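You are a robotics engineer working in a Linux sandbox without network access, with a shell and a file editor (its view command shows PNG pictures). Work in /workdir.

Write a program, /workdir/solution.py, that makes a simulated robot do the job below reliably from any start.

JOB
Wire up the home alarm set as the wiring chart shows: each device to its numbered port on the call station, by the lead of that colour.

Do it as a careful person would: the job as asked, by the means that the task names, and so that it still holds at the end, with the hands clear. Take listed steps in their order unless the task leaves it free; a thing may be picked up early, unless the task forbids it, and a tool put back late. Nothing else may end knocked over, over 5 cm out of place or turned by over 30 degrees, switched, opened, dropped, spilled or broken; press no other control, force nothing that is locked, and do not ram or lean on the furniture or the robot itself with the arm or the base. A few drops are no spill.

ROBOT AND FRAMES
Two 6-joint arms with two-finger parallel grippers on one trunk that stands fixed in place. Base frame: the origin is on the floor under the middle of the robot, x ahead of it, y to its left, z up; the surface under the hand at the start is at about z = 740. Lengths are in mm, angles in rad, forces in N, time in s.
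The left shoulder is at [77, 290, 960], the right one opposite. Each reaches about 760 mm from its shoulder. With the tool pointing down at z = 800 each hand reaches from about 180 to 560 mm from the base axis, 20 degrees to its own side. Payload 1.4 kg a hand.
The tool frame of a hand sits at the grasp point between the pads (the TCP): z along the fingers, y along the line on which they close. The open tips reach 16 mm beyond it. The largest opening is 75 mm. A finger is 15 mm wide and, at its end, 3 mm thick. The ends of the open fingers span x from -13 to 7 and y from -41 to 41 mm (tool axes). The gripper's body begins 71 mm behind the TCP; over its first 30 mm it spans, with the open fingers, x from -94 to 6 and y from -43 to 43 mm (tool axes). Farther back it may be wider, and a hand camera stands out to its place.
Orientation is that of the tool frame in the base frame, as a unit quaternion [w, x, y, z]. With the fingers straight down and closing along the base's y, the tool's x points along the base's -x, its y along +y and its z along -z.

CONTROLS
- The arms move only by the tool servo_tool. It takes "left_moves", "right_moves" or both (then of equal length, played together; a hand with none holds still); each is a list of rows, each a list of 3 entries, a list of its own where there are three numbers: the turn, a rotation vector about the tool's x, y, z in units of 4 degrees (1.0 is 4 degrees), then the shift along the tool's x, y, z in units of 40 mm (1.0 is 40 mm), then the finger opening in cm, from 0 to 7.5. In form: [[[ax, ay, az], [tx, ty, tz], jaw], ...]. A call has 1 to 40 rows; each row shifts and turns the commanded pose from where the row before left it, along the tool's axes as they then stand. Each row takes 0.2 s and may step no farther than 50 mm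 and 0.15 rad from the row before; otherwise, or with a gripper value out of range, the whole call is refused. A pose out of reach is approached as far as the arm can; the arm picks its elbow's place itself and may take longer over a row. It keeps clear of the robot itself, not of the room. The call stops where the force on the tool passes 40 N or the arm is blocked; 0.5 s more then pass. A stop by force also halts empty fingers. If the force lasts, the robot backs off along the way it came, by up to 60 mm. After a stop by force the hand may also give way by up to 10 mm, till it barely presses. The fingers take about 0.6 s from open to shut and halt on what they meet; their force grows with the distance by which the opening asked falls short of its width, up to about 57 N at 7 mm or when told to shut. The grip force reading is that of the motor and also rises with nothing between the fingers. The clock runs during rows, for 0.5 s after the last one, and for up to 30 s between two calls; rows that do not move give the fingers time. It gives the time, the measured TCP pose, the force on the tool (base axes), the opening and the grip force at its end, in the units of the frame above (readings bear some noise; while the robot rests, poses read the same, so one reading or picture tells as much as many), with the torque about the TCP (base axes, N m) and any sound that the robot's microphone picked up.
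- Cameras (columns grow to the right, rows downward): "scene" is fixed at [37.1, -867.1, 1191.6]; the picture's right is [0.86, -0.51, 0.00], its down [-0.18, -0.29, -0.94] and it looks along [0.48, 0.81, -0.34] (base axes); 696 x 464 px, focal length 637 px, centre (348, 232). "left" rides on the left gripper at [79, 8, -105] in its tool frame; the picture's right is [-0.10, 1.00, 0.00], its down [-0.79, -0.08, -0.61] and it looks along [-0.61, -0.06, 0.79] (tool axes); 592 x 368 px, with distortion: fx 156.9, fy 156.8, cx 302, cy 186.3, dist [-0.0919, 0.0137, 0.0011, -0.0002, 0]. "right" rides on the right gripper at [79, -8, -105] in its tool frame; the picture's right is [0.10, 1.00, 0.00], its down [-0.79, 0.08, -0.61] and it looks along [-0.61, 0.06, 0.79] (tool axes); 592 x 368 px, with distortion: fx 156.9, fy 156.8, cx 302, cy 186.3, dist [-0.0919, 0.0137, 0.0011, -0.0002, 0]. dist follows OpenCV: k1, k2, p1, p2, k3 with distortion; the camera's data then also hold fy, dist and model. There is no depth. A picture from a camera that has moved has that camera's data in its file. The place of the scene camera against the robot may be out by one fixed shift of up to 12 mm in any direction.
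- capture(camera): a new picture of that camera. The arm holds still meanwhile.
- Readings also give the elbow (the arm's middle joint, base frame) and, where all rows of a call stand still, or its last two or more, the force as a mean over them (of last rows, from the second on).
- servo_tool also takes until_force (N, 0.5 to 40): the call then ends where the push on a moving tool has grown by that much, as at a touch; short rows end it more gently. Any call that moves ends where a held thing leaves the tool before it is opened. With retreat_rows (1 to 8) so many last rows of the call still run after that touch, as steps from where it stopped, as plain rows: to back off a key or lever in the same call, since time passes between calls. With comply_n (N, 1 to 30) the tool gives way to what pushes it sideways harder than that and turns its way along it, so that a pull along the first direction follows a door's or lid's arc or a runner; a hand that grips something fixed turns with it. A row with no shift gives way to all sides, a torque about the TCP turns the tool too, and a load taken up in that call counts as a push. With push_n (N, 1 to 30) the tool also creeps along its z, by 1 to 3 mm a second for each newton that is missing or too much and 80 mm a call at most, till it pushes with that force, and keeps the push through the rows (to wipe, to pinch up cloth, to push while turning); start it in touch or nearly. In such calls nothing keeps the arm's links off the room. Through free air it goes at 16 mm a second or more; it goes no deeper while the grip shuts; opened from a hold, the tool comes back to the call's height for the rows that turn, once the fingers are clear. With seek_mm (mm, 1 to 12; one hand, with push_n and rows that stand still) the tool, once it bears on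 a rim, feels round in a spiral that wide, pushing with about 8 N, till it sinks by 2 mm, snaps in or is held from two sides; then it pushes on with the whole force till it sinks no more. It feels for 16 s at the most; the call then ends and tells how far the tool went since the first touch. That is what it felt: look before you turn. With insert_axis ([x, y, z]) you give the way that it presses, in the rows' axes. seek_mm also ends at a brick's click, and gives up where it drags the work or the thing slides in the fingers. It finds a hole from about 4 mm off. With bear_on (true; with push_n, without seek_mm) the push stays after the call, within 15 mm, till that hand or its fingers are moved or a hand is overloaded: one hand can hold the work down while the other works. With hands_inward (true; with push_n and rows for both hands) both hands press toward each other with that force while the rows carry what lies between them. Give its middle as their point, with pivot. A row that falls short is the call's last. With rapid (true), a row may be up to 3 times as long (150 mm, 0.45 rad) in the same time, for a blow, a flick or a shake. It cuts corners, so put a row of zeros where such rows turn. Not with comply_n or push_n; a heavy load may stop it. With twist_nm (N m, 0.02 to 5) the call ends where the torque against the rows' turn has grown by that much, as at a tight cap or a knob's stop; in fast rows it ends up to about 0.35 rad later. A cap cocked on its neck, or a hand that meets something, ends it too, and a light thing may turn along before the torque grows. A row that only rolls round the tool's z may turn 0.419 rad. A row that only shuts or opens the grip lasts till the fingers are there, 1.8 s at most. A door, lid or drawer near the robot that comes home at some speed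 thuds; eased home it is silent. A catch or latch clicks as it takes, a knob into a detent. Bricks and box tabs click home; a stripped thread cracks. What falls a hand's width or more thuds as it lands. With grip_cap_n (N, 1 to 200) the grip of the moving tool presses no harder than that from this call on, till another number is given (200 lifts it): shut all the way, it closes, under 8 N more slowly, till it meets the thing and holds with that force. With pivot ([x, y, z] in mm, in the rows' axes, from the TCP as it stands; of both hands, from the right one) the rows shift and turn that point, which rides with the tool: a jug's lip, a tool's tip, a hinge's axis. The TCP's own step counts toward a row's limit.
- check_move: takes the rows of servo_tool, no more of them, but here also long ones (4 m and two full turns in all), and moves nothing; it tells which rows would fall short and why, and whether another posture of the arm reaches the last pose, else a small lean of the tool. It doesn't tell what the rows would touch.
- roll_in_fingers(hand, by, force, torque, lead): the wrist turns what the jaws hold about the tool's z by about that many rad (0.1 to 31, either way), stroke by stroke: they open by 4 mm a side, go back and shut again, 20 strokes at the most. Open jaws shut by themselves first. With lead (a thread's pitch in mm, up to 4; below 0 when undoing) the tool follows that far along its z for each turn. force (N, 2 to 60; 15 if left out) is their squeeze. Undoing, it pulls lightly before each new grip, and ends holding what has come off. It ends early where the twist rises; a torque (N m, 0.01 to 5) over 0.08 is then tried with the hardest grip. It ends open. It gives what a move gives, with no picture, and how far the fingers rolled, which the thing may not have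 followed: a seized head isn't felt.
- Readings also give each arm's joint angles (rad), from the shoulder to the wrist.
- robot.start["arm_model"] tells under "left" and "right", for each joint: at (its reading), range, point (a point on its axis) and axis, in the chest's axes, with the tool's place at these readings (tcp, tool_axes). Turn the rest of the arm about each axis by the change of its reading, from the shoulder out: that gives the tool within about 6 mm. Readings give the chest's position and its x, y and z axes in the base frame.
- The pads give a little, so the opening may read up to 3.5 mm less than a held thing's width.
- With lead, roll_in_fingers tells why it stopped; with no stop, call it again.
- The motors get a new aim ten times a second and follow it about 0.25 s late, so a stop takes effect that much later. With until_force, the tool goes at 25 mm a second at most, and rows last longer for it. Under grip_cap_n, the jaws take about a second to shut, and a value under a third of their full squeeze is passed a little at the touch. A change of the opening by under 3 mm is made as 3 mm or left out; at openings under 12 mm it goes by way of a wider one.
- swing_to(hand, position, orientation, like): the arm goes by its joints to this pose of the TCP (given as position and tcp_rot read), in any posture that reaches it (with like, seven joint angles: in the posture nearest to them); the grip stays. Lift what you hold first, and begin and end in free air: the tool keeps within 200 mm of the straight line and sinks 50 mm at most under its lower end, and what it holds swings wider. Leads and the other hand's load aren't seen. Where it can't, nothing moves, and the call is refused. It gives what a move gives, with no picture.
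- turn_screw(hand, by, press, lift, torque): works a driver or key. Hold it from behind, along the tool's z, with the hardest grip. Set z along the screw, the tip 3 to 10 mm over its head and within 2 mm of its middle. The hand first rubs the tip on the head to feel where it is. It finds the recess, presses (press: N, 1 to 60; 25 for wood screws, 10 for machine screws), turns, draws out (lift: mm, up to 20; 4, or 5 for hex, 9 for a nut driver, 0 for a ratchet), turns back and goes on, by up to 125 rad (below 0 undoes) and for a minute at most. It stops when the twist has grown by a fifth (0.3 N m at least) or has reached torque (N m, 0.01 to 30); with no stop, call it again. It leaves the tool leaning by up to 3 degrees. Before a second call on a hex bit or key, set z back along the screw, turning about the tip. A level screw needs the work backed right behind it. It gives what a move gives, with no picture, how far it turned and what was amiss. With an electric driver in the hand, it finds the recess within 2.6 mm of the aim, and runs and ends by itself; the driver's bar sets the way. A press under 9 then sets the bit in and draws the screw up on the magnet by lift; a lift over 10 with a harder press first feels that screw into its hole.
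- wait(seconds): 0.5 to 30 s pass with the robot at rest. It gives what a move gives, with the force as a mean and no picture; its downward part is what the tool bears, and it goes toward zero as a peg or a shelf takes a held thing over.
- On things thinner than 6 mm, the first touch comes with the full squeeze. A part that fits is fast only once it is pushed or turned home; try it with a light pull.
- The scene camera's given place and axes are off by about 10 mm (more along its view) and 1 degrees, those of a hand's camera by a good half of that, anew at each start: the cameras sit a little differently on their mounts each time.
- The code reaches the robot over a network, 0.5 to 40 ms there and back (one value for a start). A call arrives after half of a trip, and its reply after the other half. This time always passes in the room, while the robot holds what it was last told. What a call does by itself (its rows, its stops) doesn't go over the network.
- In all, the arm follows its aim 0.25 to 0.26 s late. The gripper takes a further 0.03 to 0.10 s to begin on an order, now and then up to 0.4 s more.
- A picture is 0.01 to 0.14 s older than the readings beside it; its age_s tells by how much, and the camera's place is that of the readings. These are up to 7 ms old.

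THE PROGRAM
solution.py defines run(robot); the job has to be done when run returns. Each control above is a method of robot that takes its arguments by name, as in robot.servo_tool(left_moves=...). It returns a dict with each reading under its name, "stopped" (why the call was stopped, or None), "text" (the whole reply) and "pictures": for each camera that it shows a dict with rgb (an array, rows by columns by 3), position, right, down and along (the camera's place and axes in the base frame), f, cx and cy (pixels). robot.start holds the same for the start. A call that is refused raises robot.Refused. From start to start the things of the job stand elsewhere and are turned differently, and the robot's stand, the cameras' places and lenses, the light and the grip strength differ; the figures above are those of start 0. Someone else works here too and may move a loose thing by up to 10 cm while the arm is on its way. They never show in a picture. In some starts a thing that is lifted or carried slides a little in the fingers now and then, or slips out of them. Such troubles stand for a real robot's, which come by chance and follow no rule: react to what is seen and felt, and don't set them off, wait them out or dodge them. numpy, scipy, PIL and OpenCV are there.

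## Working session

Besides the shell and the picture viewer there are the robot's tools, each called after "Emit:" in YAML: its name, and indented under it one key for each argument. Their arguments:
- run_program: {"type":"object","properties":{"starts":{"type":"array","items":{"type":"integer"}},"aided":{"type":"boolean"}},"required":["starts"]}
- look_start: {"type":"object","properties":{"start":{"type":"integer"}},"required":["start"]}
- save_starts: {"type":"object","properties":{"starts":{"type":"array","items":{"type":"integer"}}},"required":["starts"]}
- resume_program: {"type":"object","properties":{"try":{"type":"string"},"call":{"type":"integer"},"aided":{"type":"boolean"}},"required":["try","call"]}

Start 0 reads:
time: 0.0
left_position: [305.1, 129.1, 991.1]
left_tcp_rot: [0.0, 0.006, 1.0, -0.009]
left_force: [0.0, 0.5, -1.2]
left_ft_torque: [-0.04, 0.02, 0.02]
left_grip_width: 75.0
left_finger_force: 0.1
left_joint angles: [0.527, 0.239, 0.0, 1.513, 1.382, 1.555, 0.515]
left_elbow: [130.9, 258.2, 1217.1]
right_position: [300.2, -156.1, 1020.7]
right_tcp_rot: [0.012, -0.003, 1.0, 0.003]
right_force: [-0.3, -0.2, 0.2]
right_ft_torque: [0.04, -0.04, -0.01]
right_grip_width: 75.0
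right_finger_force: 0.0
right_joint angles: [0.473, 0.168, 0.0, 1.478, 1.473, 1.578, 0.466]
right_elbow: [116.9, -271.1, 1220.0]
chest position: [0.1, -0.0, 959.8]
chest axes: [[1.0, 0.0, 0.0], [0.0, 1.0, 0.0], [0.0, 0.0, 1.0]]
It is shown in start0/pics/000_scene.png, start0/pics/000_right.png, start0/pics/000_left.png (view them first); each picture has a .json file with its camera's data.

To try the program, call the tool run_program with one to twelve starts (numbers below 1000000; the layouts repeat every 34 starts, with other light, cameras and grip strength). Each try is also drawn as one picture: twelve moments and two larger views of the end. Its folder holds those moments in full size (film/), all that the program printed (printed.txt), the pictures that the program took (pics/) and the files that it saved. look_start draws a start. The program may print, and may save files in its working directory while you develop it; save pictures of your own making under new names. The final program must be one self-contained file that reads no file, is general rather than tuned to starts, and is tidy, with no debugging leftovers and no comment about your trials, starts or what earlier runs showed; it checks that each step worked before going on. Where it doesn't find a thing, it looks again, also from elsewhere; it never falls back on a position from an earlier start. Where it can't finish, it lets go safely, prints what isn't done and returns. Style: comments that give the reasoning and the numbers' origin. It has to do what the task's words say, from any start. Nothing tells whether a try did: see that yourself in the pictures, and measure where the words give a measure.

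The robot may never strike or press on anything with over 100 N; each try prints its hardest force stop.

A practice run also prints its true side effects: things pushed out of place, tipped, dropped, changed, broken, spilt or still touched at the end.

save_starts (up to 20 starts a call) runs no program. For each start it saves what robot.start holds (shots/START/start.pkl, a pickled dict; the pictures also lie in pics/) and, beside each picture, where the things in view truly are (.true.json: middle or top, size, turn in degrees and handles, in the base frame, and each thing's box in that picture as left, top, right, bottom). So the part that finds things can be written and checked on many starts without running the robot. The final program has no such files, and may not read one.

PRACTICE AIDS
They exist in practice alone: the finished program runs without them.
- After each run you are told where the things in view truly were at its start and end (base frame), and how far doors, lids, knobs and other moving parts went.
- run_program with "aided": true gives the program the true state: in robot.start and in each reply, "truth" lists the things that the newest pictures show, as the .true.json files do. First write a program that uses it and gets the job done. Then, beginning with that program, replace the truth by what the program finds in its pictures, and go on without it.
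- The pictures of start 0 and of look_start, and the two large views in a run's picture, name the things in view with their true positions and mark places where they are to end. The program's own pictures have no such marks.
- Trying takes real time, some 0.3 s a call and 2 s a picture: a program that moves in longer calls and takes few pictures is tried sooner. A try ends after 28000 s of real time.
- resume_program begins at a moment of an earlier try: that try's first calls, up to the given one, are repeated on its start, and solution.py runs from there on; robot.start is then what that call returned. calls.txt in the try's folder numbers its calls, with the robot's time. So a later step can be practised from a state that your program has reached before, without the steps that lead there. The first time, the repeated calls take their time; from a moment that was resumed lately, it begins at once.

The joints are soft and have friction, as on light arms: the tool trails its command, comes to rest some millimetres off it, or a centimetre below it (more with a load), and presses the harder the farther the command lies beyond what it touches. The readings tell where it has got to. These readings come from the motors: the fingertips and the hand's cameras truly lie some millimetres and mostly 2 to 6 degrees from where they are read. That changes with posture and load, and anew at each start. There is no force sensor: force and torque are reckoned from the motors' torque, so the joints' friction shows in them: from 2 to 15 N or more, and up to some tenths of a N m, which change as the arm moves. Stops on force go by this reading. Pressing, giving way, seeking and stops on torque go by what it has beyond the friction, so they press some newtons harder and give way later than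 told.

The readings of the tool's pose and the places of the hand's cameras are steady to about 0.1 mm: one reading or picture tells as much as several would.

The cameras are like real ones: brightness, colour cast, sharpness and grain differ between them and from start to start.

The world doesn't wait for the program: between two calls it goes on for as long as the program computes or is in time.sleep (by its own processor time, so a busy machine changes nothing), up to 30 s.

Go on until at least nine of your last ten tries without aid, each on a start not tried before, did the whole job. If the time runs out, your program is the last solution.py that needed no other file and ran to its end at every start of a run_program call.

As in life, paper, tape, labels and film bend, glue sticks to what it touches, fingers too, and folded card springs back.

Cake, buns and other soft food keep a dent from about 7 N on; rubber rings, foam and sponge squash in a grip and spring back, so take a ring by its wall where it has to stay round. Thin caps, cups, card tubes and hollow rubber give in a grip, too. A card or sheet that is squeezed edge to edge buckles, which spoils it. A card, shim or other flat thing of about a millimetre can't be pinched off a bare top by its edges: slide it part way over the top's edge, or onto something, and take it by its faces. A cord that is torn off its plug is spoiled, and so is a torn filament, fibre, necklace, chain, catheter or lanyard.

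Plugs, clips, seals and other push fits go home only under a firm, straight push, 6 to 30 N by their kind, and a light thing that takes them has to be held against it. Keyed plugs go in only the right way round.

```bash
cd /workdir; ls -laR . | head -50; for f in start0/pics/*.json; do echo $f; cat $f; echo; done; nproc; free -g; python3 -V; pip list 2>/dev/null
```

```text
.:
total 16
drwxr-xr-x  4 agent agent 4096 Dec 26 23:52 .
drwxr-xr-x 22 root  root  4096 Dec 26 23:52 ..
drwxr-xr-x  2 agent agent 4096 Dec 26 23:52 pics
drwxr-xr-x  3 agent agent 4096 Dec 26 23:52 start0

./pics:
total 8
drwxr-xr-x 2 agent agent 4096 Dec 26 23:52 .
drwxr-xr-x 4 agent agent 4096 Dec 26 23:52 ..

./start0:
total 12
drwxr-xr-x 3 agent agent 4096 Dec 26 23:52 .
drwxr-xr-x 4 agent agent 4096 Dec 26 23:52 ..
drwxr-xr-x 2 agent agent 4096 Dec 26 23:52 pics

./start0/pics:
total 1144
drwxr-xr-x 2 agent agent   4096 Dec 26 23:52 .
drwxr-xr-x 3 agent agent   4096 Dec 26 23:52 ..
-rw-r--r-- 1 agent agent    275 Jan  1  1970 000_left.json
-rw-r--r-- 1 agent agent 305439 Jan  1  1970 000_left.png
-rw-r--r-- 1 agent agent    275 Jan  1  1970 000_right.json
-rw-r--r-- 1 agent agent 342471 Jan  1  1970 000_right.png
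-rw-r--r-- 1 agent agent    194 Jan  1  1970 000_scene.json
-rw-r--r-- 1 agent agent 499338 Jan  1  1970 000_scene.png
start0/pics/000_left.json
{"position": [225.7, 139.8, 1096.4], "right": [0.1105, 0.9937, -0.0168], "down": [0.7861, -0.077, 0.6133], "along": [0.6081, -0.081, -0.7897], "f": 156.9, "cx": 302.0, "cy": 186.3, "fy": 156.8, "dist": [-0.0919, 0.0137, 0.0011, -0.0002, 0], "model": "radial", "age_s": 0.039}
start0/pics/000_right.json
{"position": [218.2, -164.3, 1123.3], "right": [-0.1046, 0.9945, 0.0027], "down": [0.771, 0.0794, 0.6319], "along": [0.6282, 0.0682, -0.7751], "f": 156.9, "cx": 302.0, "cy": 186.3, "fy": 156.8, "dist": [-0.0919, 0.0137, 0.0011, -0.0002, 0], "model": "radial", "age_s": 0.019}
start0/pics/000_scene.json
{"position": [37.1, -867.1, 1191.6], "right": [0.8573, -0.5149, 0.0], "down": [-0.1766, -0.2941, -0.9393], "along": [0.4836, 0.8052, -0.343], "f": 637.4, "cx": 348.0, "cy": 232.0, "age_s": 0.04}
2
               total        used        free      shared  buff/cache   available
Mem:               3           0           3           0           0           3
Swap:              0           0           0
Python 3.13.15
```

View /workdir/start0/pics/000_scene.png

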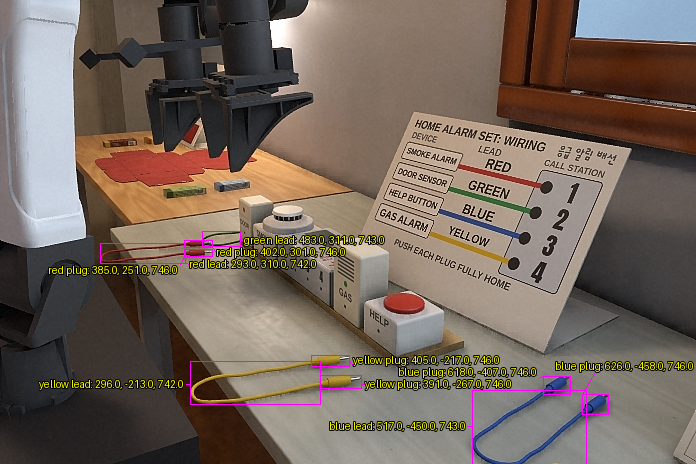

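View /workdir/start0/pics/000_left.png

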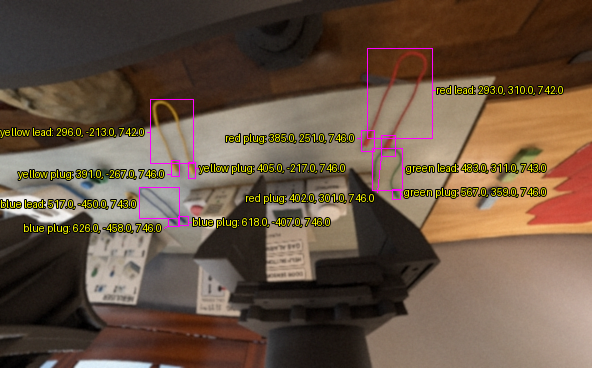

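View /workdir/start0/pics/000_right.png

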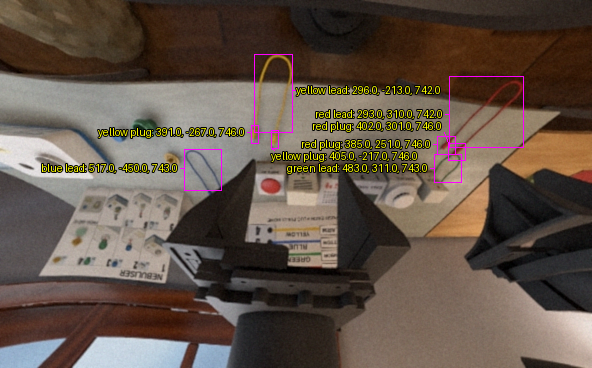

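Emit:
save_starts:
  starts: [0,1,2,3,4,5,6,7,8,9,10,11,12,13,14,15,16,17,18,19]

```text
shots/0: start.pkl, pics/000_scene.true.json, pics/000_right.true.json, pics/000_left.true.json
shots/1: start.pkl, pics/000_scene.true.json, pics/000_right.true.json, pics/000_left.true.json
shots/2: start.pkl, pics/000_scene.true.json, pics/000_right.true.json, pics/000_left.true.json
shots/3: start.pkl, pics/000_scene.true.json, pics/000_right.true.json, pics/000_left.true.json
shots/4: start.pkl, pics/000_scene.true.json, pics/000_right.true.json, pics/000_left.true.json
shots/5: start.pkl, pics/000_scene.true.json, pics/000_right.true.json, pics/000_left.true.json
shots/6: start.pkl, pics/000_scene.true.json, pics/000_right.true.json, pics/000_left.true.json
shots/7: start.pkl, pics/000_scene.true.json, pics/000_right.true.json, pics/000_left.true.json
shots/8: start.pkl, pics/000_scene.true.json, pics/000_right.true.json, pics/000_left.true.json
shots/9: start.pkl, pics/000_scene.true.json, pics/000_right.true.json, pics/000_left.true.json
shots/10: start.pkl, pics/000_scene.true.json, pics/000_right.true.json, pics/000_left.true.json
shots/11: start.pkl, pics/000_scene.true.json, pics/000_right.true.json, pics/000_left.true.json
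shots/12: start.pkl, pics/000_scene.true.json, pics/000_right.true.json, pics/000_left.true.json
shots/13: start.pkl, pics/000_scene.true.json, pics/000_right.true.json, pics/000_left.true.json
shots/14: start.pkl, pics/000_scene.true.json, pics/000_right.true.json, pics/000_left.true.json
shots/15: start.pkl, pics/000_scene.true.json, pics/000_right.true.json, pics/000_left.true.json
shots/16: start.pkl, pics/000_scene.true.json, pics/000_right.true.json, pics/000_left.true.json
shots/17: start.pkl, pics/000_scene.true.json, pics/000_right.true.json, pics/000_left.true.json
shots/18: start.pkl, pics/000_scene.true.json, pics/000_right.true.json, pics/000_left.true.json
shots/19: start.pkl, pics/000_scene.true.json, pics/000_right.true.json, pics/000_left.true.json
```

Emit:
look_start:
  start: 1

```text
time: 0.0
left_position: [308.0, 248.0, 1015.2]
left_tcp_rot: [0.002, 0.003, 1.0, -0.002]
left_force: [-0.3, 0.1, -0.1]
left_ft_torque: [0.03, -0.02, -0.02]
left_grip_width: 75.0
left_finger_force: 0.1
left_joint angles: [0.175, 0.098, 0.0, 1.583, 1.457, 1.567, 0.169]
left_elbow: [105.1, 291.9, 1223.0]
right_position: [267.5, -51.5, 989.7]
right_tcp_rot: [0.002, -0.009, 1.0, 0.0]
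right_force: [0.2, -0.3, -0.2]
right_ft_torque: [0.01, -0.01, 0.02]
right_grip_width: 75.0
right_finger_force: 0.1
right_joint angles: [0.784, 0.316, 0.0, 1.417, 1.405, 1.574, 0.764]
right_elbow: [131.9, -228.0, 1210.9]
chest position: [-0.1, 0.3, 959.9]
chest axes: [[1.0, 0.0, 0.0], [0.0, 1.0, 0.0], [0.0, 0.0, 1.0]]
pictures: runs/002_start1/pics/000_scene.png, runs/002_start1/pics/000_right.png, runs/002_start1/pics/000_left.png
```

View /workdir/runs/002_start1/pics/000_scene.png

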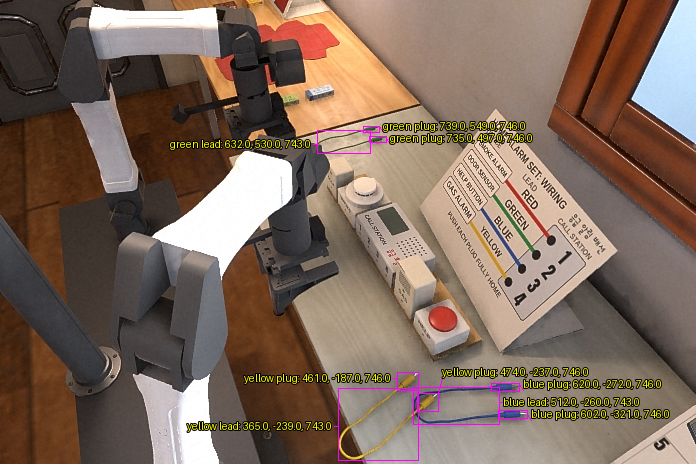

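Emit:
save_starts:
  starts: [20,21,22,23,24,25,26,27,28,29,30,31,32,33,34,35,36,37,38,39]

```text
shots/20: start.pkl, pics/000_scene.true.json, pics/000_right.true.json, pics/000_left.true.json
shots/21: start.pkl, pics/000_scene.true.json, pics/000_right.true.json, pics/000_left.true.json
shots/22: start.pkl, pics/000_scene.true.json, pics/000_right.true.json, pics/000_left.true.json
shots/23: start.pkl, pics/000_scene.true.json, pics/000_right.true.json, pics/000_left.true.json
shots/24: start.pkl, pics/000_scene.true.json, pics/000_right.true.json, pics/000_left.true.json
shots/25: start.pkl, pics/000_scene.true.json, pics/000_right.true.json, pics/000_left.true.json
shots/26: start.pkl, pics/000_scene.true.json, pics/000_right.true.json, pics/000_left.true.json
shots/27: start.pkl, pics/000_scene.true.json, pics/000_right.true.json, pics/000_left.true.json
shots/28: start.pkl, pics/000_scene.true.json, pics/000_right.true.json, pics/000_left.true.json
shots/29: start.pkl, pics/000_scene.true.json, pics/000_right.true.json, pics/000_left.true.json
shots/30: start.pkl, pics/000_scene.true.json, pics/000_right.true.json, pics/000_left.true.json
shots/31: start.pkl, pics/000_scene.true.json, pics/000_right.true.json, pics/000_left.true.json
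shots/32: start.pkl, pics/000_scene.true.json, pics/000_right.true.json, pics/000_left.true.json
shots/33: start.pkl, pics/000_scene.true.json, pics/000_right.true.json, pics/000_left.true.json
shots/34: start.pkl, pics/000_scene.true.json, pics/000_right.true.json, pics/000_left.true.json
shots/35: start.pkl, pics/000_scene.true.json, pics/000_right.true.json, pics/000_left.true.json
shots/36: start.pkl, pics/000_scene.true.json, pics/000_right.true.json, pics/000_left.true.json
shots/37: start.pkl, pics/000_scene.true.json, pics/000_right.true.json, pics/000_left.true.json
shots/38: start.pkl, pics/000_scene.true.json, pics/000_right.true.json, pics/000_left.true.json
shots/39: start.pkl, pics/000_scene.true.json, pics/000_right.true.json, pics/000_left.true.json
```

```bash
cd /workdir; mkdir -p dev view; cat > dev/mont.py <<'E'
import sys,cv2,numpy as np
def mont(files,out,cols=3,scale=1.0,labels=None,rot=False):
    ims=[]
    for i,f in enumerate(files):
        im=cv2.imread(f) if isinstance(f,str) else f.copy()
        if rot: im=im[::-1,::-1].copy()
        if scale!=1: im=cv2.resize(im,None,fx=scale,fy=scale,interpolation=cv2.INTER_AREA if scale<1 else cv2.INTER_CUBIC)
        if labels: cv2.putText(im,str(labels[i]),(4,16),0,0.55,(0,255,255),2)
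        ims.append(im)
    h=max(i.shape[0] for i in ims);w=max(i.shape[1] for i in ims)
    rows=(len(ims)+cols-1)//cols
    M=np.zeros((rows*h,cols*w,3),np.uint8)
    for i,im in enumerate(ims):
        M[i//cols*h:i//cols*h+im.shape[0],i%cols*w:i%cols*w+im.shape[1]]=im
    cv2.imwrite(out,M)
E
python3 -c "
import sys;sys.path.insert(0,'dev')
from mont import *
for k in range(2):
    r=range(2+k*9,11+k*9)
    mont([f'shots/{i}/pics/000_scene.png' for i in r],f'view/m{k}.png',3,0.9,list(r))
"
```

```text
(no output)
```

View /workdir/view/m0.png

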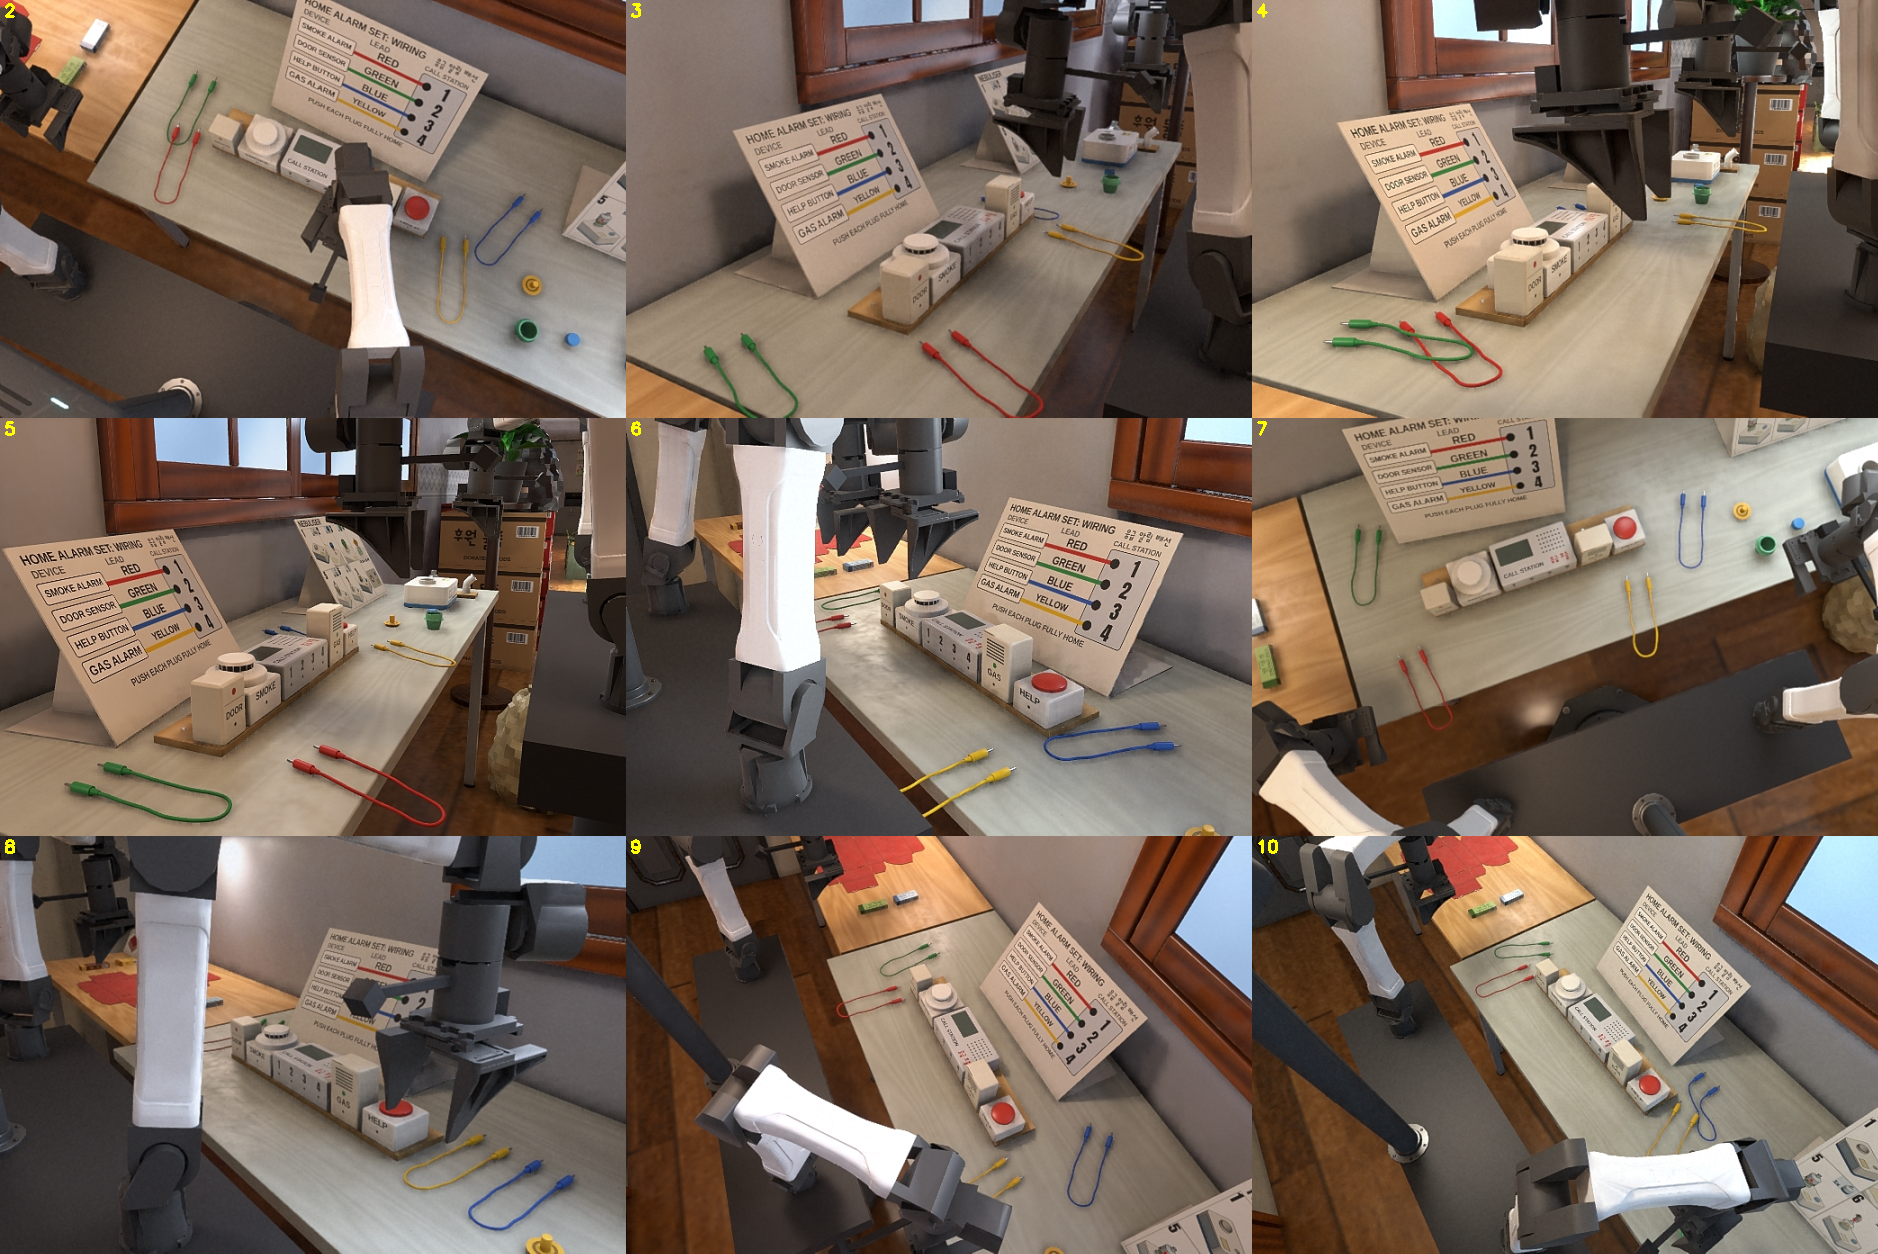

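View /workdir/view/m1.png

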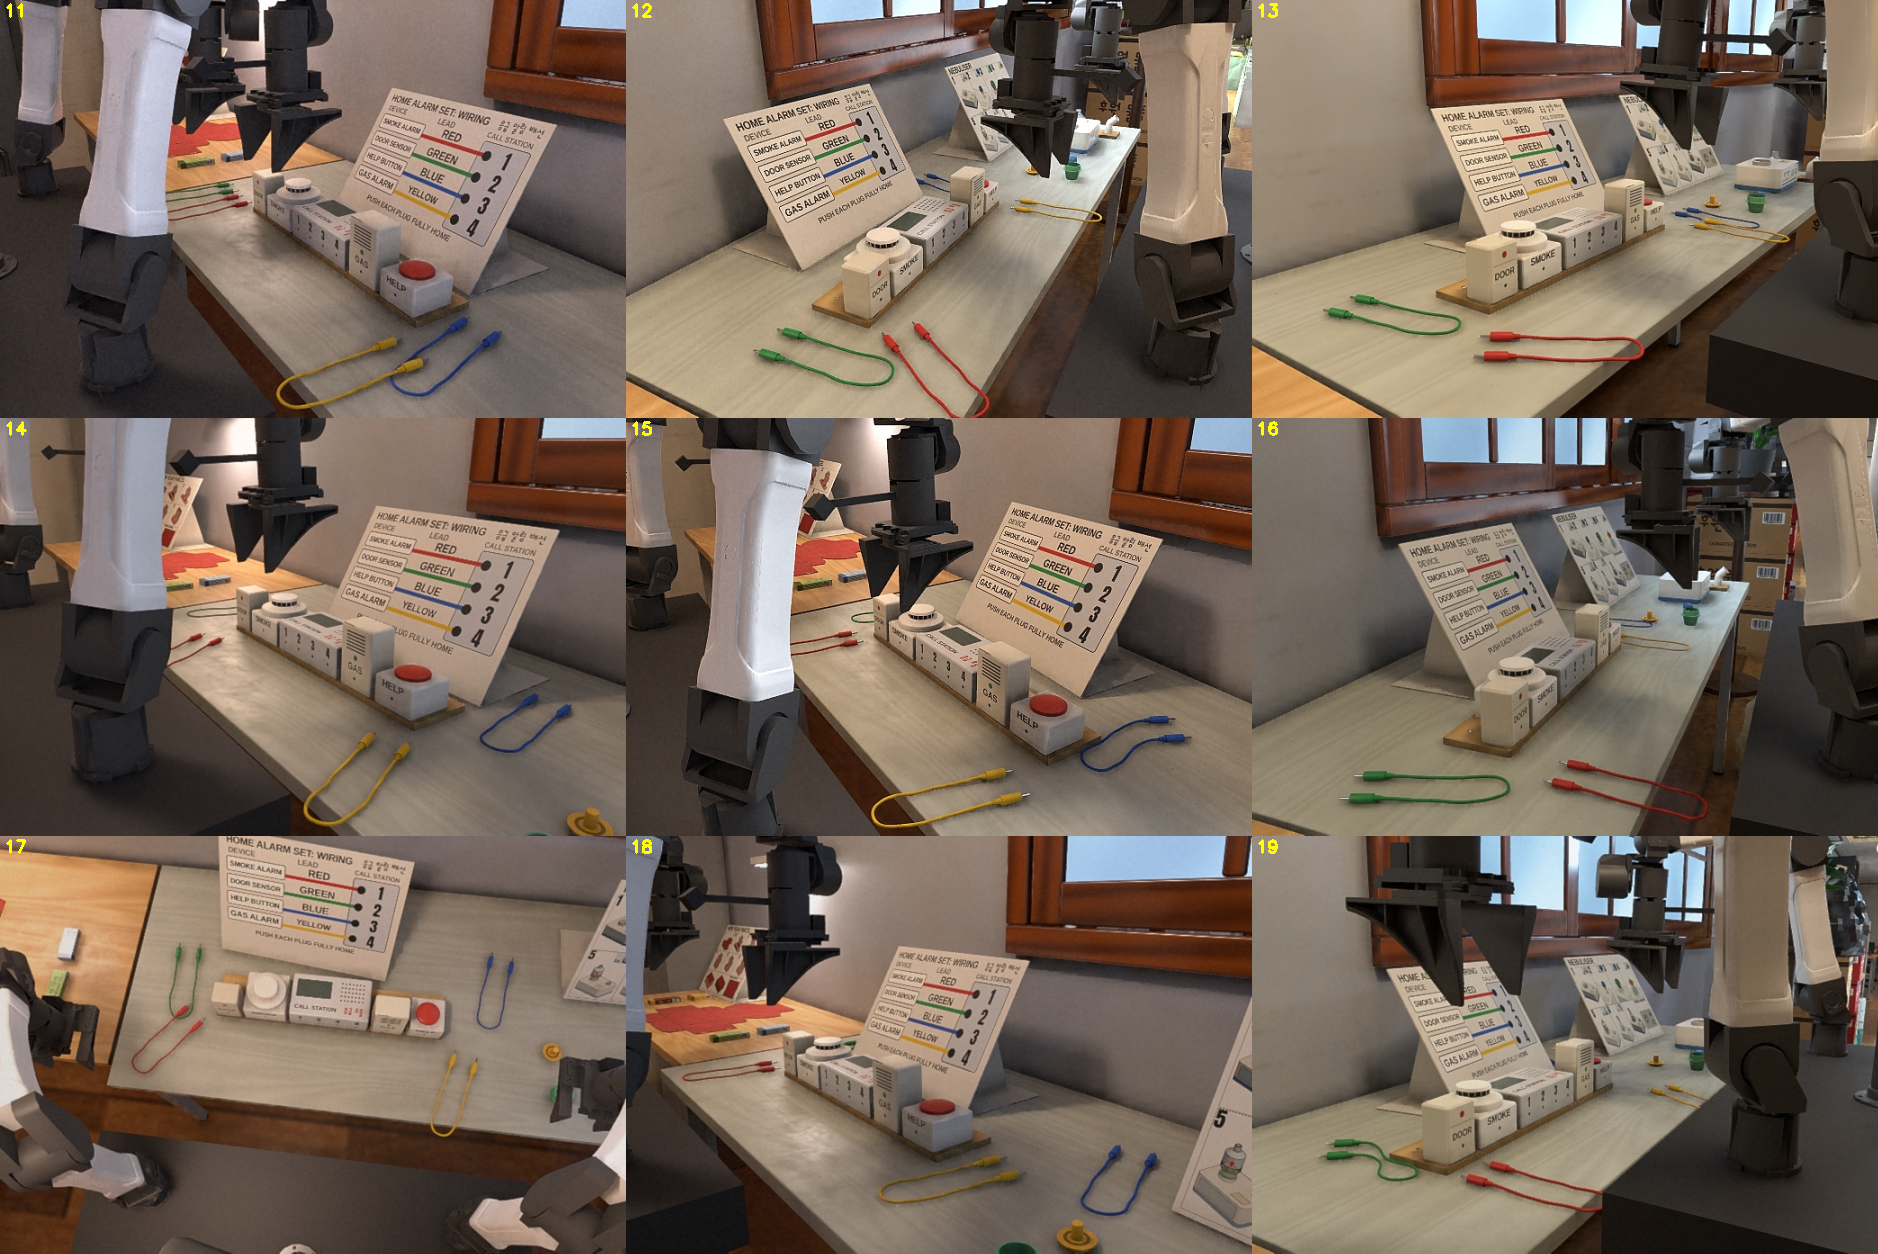

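```bash
cd /workdir; python3 -c "
import sys;sys.path.insert(0,'dev')
from mont import *
r=range(20,36)
mont([f'shots/{i}/pics/000_scene.png' for i in r],f'view/m0.png',4,0.68,list(r))
import json,pickle
names=set()
for i in range(40):
    T={}
    for c in ['scene','left','right']:
        for t in json.load(open(f'shots/{i}/pics/000_{c}.true.json'))['things']:
            T[(t['name'],tuple(t['centre']))]=t; names.add(t['name'])
    d=pickle.load(open(f'shots/{i}/start.pkl','rb'))
    print(i,' '.join(f\"{k[0][0]}({k[1][0]:.0f},{k[1][1]:.0f},{t['yaw']+90:.0f})\" for k,t in sorted(T.items()) if 'plug' in k[0]), 'L',[int(x) for x in d['left_position']],'R',[int(x) for x in d['right_position']])
print(names)
"
```

```text
0 b(618,-407,9) b(626,-458,9) g(567,359,33) r(385,251,-19) r(402,301,-19) y(391,-267,-15) y(405,-217,-15) L [305, 129, 991] R [300, -156, 1020]
1 b(602,-321,-20) b(620,-272,-20) g(735,497,-4) g(739,549,-4) r(425,389,-1) r(426,441,-1) y(461,-187,15) y(474,-237,15) L [308, 248, 1015] R [267, -51, 989]
2 b(635,-541,-21) b(654,-493,-21) g(618,349,4) g(621,297,4) r(472,318,10) r(481,267,10) y(485,-364,17) y(500,-414,17) L [276, 438, 986] R [294, -152, 989]
3 b(583,-353,-36) b(613,-311,-36) g(663,403,-24) g(684,451,-24) r(404,248,-26) r(426,295,-26) y(391,-236,-13) y(402,-186,-13) L [314, 111, 991] R [262, -461, 986]
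4 b(639,-366,-36) b(669,-324,-36) g(666,407,20) g(684,358,20) r(589,300,-32) r(616,344,-32) y(375,-323,7) y(381,-375,7) L [261, 461, 987] R [258, -85, 989]
5 b(758,-276,-20) b(775,-227,-20) g(626,458,1) g(626,510,1) r(401,311,-16) r(415,361,-16) y(465,-247,-27) y(489,-201,-27) L [318, 238, 989] R [286, -419, 986]
6 b(598,-385,-30) b(624,-340,-30) g(582,403,-4) g(585,455,-4) r(401,295,-8) r(408,346,-8) y(359,-301,-1) y(360,-249,-1) L [312, 117, 989] R [301, -140, 1020]
7 b(583,-401,-25) b(605,-353,-25) g(770,391,-22) g(789,440,-22) r(442,429,7) r(448,377,7) y(432,-195,-13) y(444,-144,-13) L [247, 483, 986] R [275, -440, 986]
8 b(631,-363,1) b(632,-415,1) g(666,488,38) g(698,447,38) y(623,-311,-2) y(624,-259,-2) L [245, 486, 987] R [278, -440, 985]
9 b(700,-429,38) b(732,-470,38) g(588,323,8) g(595,271,8) r(424,140,-3) r(427,191,-3) y(471,-411,9) y(479,-462,9) L [294, 416, 987] R [226, -505, 987]
10 b(674,-269,0) b(674,-217,0) g(572,410,-30) g(598,455,-30) r(472,351,-6) r(477,403,-6) y(558,-251,21) y(577,-300,21) L [239, 481, 1028] R [276, -438, 987]
11 b(535,-302,11) b(545,-353,12) g(477,410,-11) g(487,461,-11) r(470,315,-1) r(471,367,-1) y(412,-340,-3) y(413,-285,-3) L [295, 151, 990] R [312, -110, 990]
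12 b(710,-365,-10) b(719,-314,-10) g(562,391,6) g(567,340,6) r(400,246,-31) r(426,290,-31) y(418,-260,6) y(423,-311,6) L [257, 82, 990] R [264, -464, 986]
13 b(541,-394,-6) b(547,-342,-6) g(694,449,14) g(706,398,14) r(431,413,36) r(461,371,36) y(465,-319,-1) y(466,-268,-1) L [301, 151, 989] R [277, -441, 986]
14 b(699,-310,9) b(707,-362,9) r(378,260,25) r(400,213,25) y(399,-260,24) y(420,-307,24) L [261, 461, 986] R [304, -130, 989]
15 b(681,-334,-29) b(706,-288,-29) g(625,291,-29) g(650,336,-29) r(418,259,-11) r(428,309,-11) y(386,-300,-16) y(400,-250,-16) L [265, 465, 986] R [310, -120, 990]
16 b(615,-484,31) b(642,-528,31) g(593,387,23) g(614,339,23) r(380,214,0) r(380,266,0) y(511,-352,1) y(512,-404,1) L [264, 57, 992] R [245, -483, 987]
17 b(687,-435,-11) b(697,-384,-11) g(633,399,3) g(636,347,3) r(445,313,-37) r(479,356,-37) y(416,-350,-15) y(430,-300,-15) L [264, 462, 987] R [263, -464, 987]
18 b(702,-469,20) b(720,-518,20) g(718,308,-4) g(722,360,-4) r(462,270,-15) r(475,320,-15) y(525,-425,-14) y(538,-374,-14) L [277, 438, 986] R [301, -139, 990]
19 g(656,309,39) g(689,269,39) r(426,272,1) r(427,220,1) y(355,-320,-25) y(377,-273,-25) L [258, 457, 1031] R [309, -124, 990]
20 b(530,-479,-38) b(563,-439,-38) g(672,199,-23) g(693,247,-23) r(531,254,12) y(388,-336,-9) y(397,-285,-9) L [291, 414, 987] R [306, -248, 989]
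21 b(552,-376,9) b(561,-427,9) g(713,269,-1) g(714,321,-1) r(486,317,-29) r(511,363,-29) y(395,-296,12) y(406,-347,12) L [263, 459, 1024] R [307, -132, 990]
22 b(673,-552,-29) b(698,-507,-29) g(666,331,-32) r(371,266,9) r(380,215,9) y(401,-390,-22) y(421,-342,-22) L [272, 32, 991] R [223, -501, 986]
23 b(683,-276,38) b(715,-316,38) g(693,399,-4) g(697,451,-4) r(546,351,-11) r(556,402,-11) y(449,-211,-3) y(451,-159,-3) L [246, 483, 987] R [277, -443, 986]
24 b(684,-353,-24) b(705,-306,-24) g(736,416,-1) g(737,468,-1) r(485,419,13) r(497,368,13) y(464,-300,-9) y(472,-249,-9) L [247, 485, 987] R [278, -443, 987]
25 b(644,-379,5) b(648,-430,5) g(608,432,30) g(634,387,30) r(418,230,-5) r(422,281,-5) y(430,-256,-4) y(433,-204,-4) L [263, 464, 987] R [263, -464, 986]
26 b(487,-443,-11) b(497,-392,-11) g(722,232,-29) g(748,278,-29) r(586,315,7) y(369,-423,-20) y(387,-374,-20) L [276, 438, 1011] R [328, -219, 989]
27 b(660,-318,20) b(678,-367,20) g(585,435,25) g(607,388,25) r(383,331,-23) r(404,379,-23) y(445,-283,-23) y(465,-235,-23) L [298, 144, 990] R [280, -439, 1020]
28 b(691,-376,10) b(700,-428,10) g(670,384,8) g(678,332,8) r(410,313,10) r(419,262,10) y(440,-358,-27) y(463,-311,-27) L [263, 464, 986] R [311, -117, 990]
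29 b(468,-426,-39) b(500,-385,-39) g(537,456,16) g(551,406,16) r(404,264,20) r(421,215,20) y(364,-279,-27) y(387,-233,-27) L [262, 460, 987] R [302, -144, 995]
30 b(541,-430,28) b(565,-476,28) g(631,299,-1) r(483,366,12) r(493,315,12) y(374,-331,27) y(397,-378,27) L [262, 460, 1018] R [301, -139, 989]
31 b(712,-370,-1) b(713,-318,-1) g(714,350,-19) g(732,399,-19) r(523,299,-4) r(527,351,-4) y(413,-224,9) y(421,-275,9) L [262, 461, 986] R [264, -463, 987]
32 b(605,-484,-31) b(631,-439,-31) g(579,357,-4) g(583,409,-4) r(364,227,9) r(372,176,9) y(362,-282,-11) y(372,-231,-11) L [279, 439, 987] R [330, -214, 990]
33 b(608,-302,5) b(613,-353,5) g(650,463,5) g(655,411,5) r(398,464,31) r(425,419,31) y(393,-213,9) y(401,-265,9) L [357, 227, 990] R [292, -417, 985]
34 b(618,-407,9) b(626,-458,9) r(385,251,-19) r(402,301,-19) y(391,-267,-15) y(405,-217,-15) L [294, 159, 989] R [314, -110, 989]
35 b(602,-321,-20) b(620,-272,-20) g(735,497,-4) g(739,549,-4) r(425,389,-1) r(426,441,-1) y(461,-187,15) y(474,-237,15) L [324, 226, 988] R [287, -419, 986]
36 b(635,-541,-21) b(654,-493,-21) g(618,349,4) r(472,318,10) r(481,267,10) y(485,-364,17) y(500,-414,17) L [275, 437, 986] R [300, -140, 990]
37 b(583,-353,-36) b(613,-311,-36) g(663,403,-24) g(684,451,-24) r(404,248,-26) r(426,295,-26) y(391,-236,-13) y(402,-186,-13) L [307, 123, 989] R [304, -130, 989]
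38 b(639,-366,-36) b(669,-324,-36) y(375,-323,7) y(381,-375,7) L [260, 460, 988] R [258, -84, 989]
39 b(758,-276,-20) b(775,-227,-20) g(626,458,1) g(626,510,1) r(401,311,-16) r(415,361,-16) y(465,-247,-27) y(489,-201,-27) L [227, 499, 987] R [286, -419, 986]
{'blue plug', 'green lead', 'blue lead', 'red plug', 'medicine cup', 'green plug', 'yellow lead', 'yellow plug', 'wiring chart', 'air filter', 'nebuliser', 'mist baffle', 'red lead', 'balm box', 'chestnut bar'}
```

View /workdir/view/m0.png

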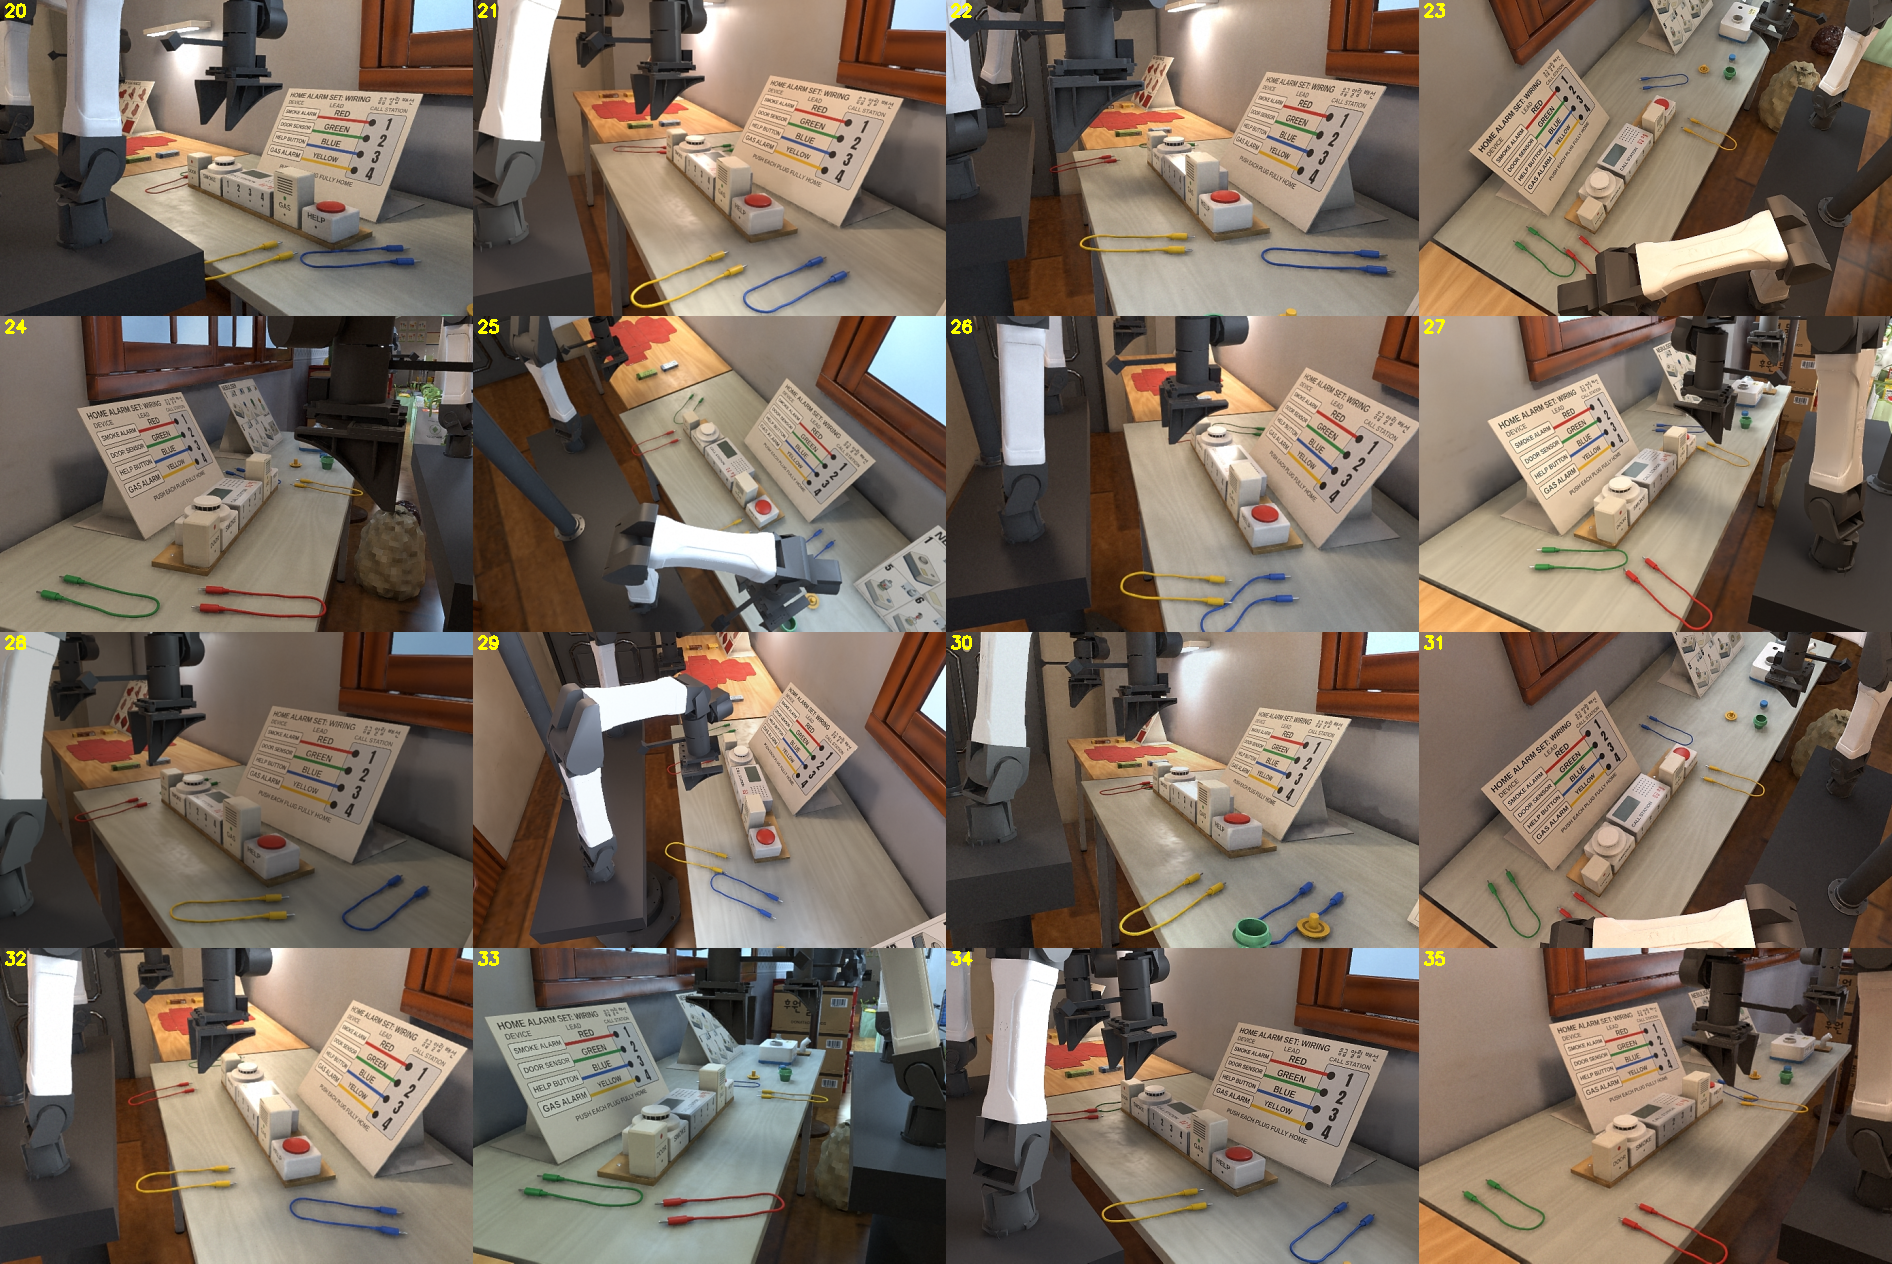

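```bash
cd /workdir; python3 -c "
import sys;sys.path.insert(0,'dev')
from mont import *
def crop(i,x0,y0,x1,y1,s): 
    return cv2.resize(cv2.imread(f'shots/{i}/pics/000_scene.png')[y0:y1,x0:x1],None,fx=s,fy=s,interpolation=cv2.INTER_CUBIC)
mont([crop(6,260,170,540,400,3.2),crop(13,190,180,470,410,3.2),crop(17,220,110,500,260,3.2),crop(15,260,300,640,464,2.3)],'view/m0.png',2)
import json
for i in range(40):
    for c in ['scene','left','right']:
        for t in json.load(open(f'shots/{i}/pics/000_{c}.true.json'))['things']:
            if 'chart' in t['name'] and c=='scene': print(i,t)
"
```

```text
11 {'name': 'wiring chart', 'centre': [711.0, -44.0, 873.0], 'size': [420.0, 193.0, 265.0], 'yaw': -92.0, 'tilt': 0, 'foot_top_z': [740.0, 1005.0], 'box': [376, 98, 620, 330]}
14 {'name': 'wiring chart', 'centre': [704.0, -68.0, 873.0], 'size': [420.0, 193.0, 265.0], 'yaw': -89.0, 'tilt': 0, 'foot_top_z': [740.0, 1005.0], 'box': [364, 98, 622, 323]}
19 {'name': 'wiring chart', 'centre': [728.0, -114.0, 873.0], 'size': [420.0, 193.0, 265.0], 'yaw': -82.0, 'tilt': 0, 'foot_top_z': [740.0, 1005.0], 'box': [137, 139, 336, 312]}
26 {'name': 'wiring chart', 'centre': [710.0, -128.0, 873.0], 'size': [420.0, 193.0, 265.0], 'yaw': -91.0, 'tilt': 0, 'foot_top_z': [740.0, 1005.0], 'box': [445, 76, 696, 345]}
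27 {'name': 'wiring chart', 'centre': [705.0, 124.0, 873.0], 'size': [420.0, 193.0, 265.0], 'yaw': -90.0, 'tilt': 0, 'foot_top_z': [740.0, 1005.0], 'box': [100, 85, 325, 325]}
33 {'name': 'wiring chart', 'centre': [736.0, 137.0, 873.0], 'size': [420.0, 193.0, 265.0], 'yaw': -99.0, 'tilt': 0, 'foot_top_z': [740.0, 1005.0], 'box': [16, 80, 289, 321]}
34 {'name': 'wiring chart', 'centre': [732.0, -122.0, 873.0], 'size': [420.0, 193.0, 265.0], 'yaw': -83.0, 'tilt': 0, 'foot_top_z': [740.0, 1005.0], 'box': [375, 109, 651, 352]}
36 {'name': 'wiring chart', 'centre': [715.0, -73.0, 873.0], 'size': [420.0, 193.0, 265.0], 'yaw': -94.0, 'tilt': 0, 'foot_top_z': [740.0, 1005.0], 'box': [360, 96, 573, 324]}
```

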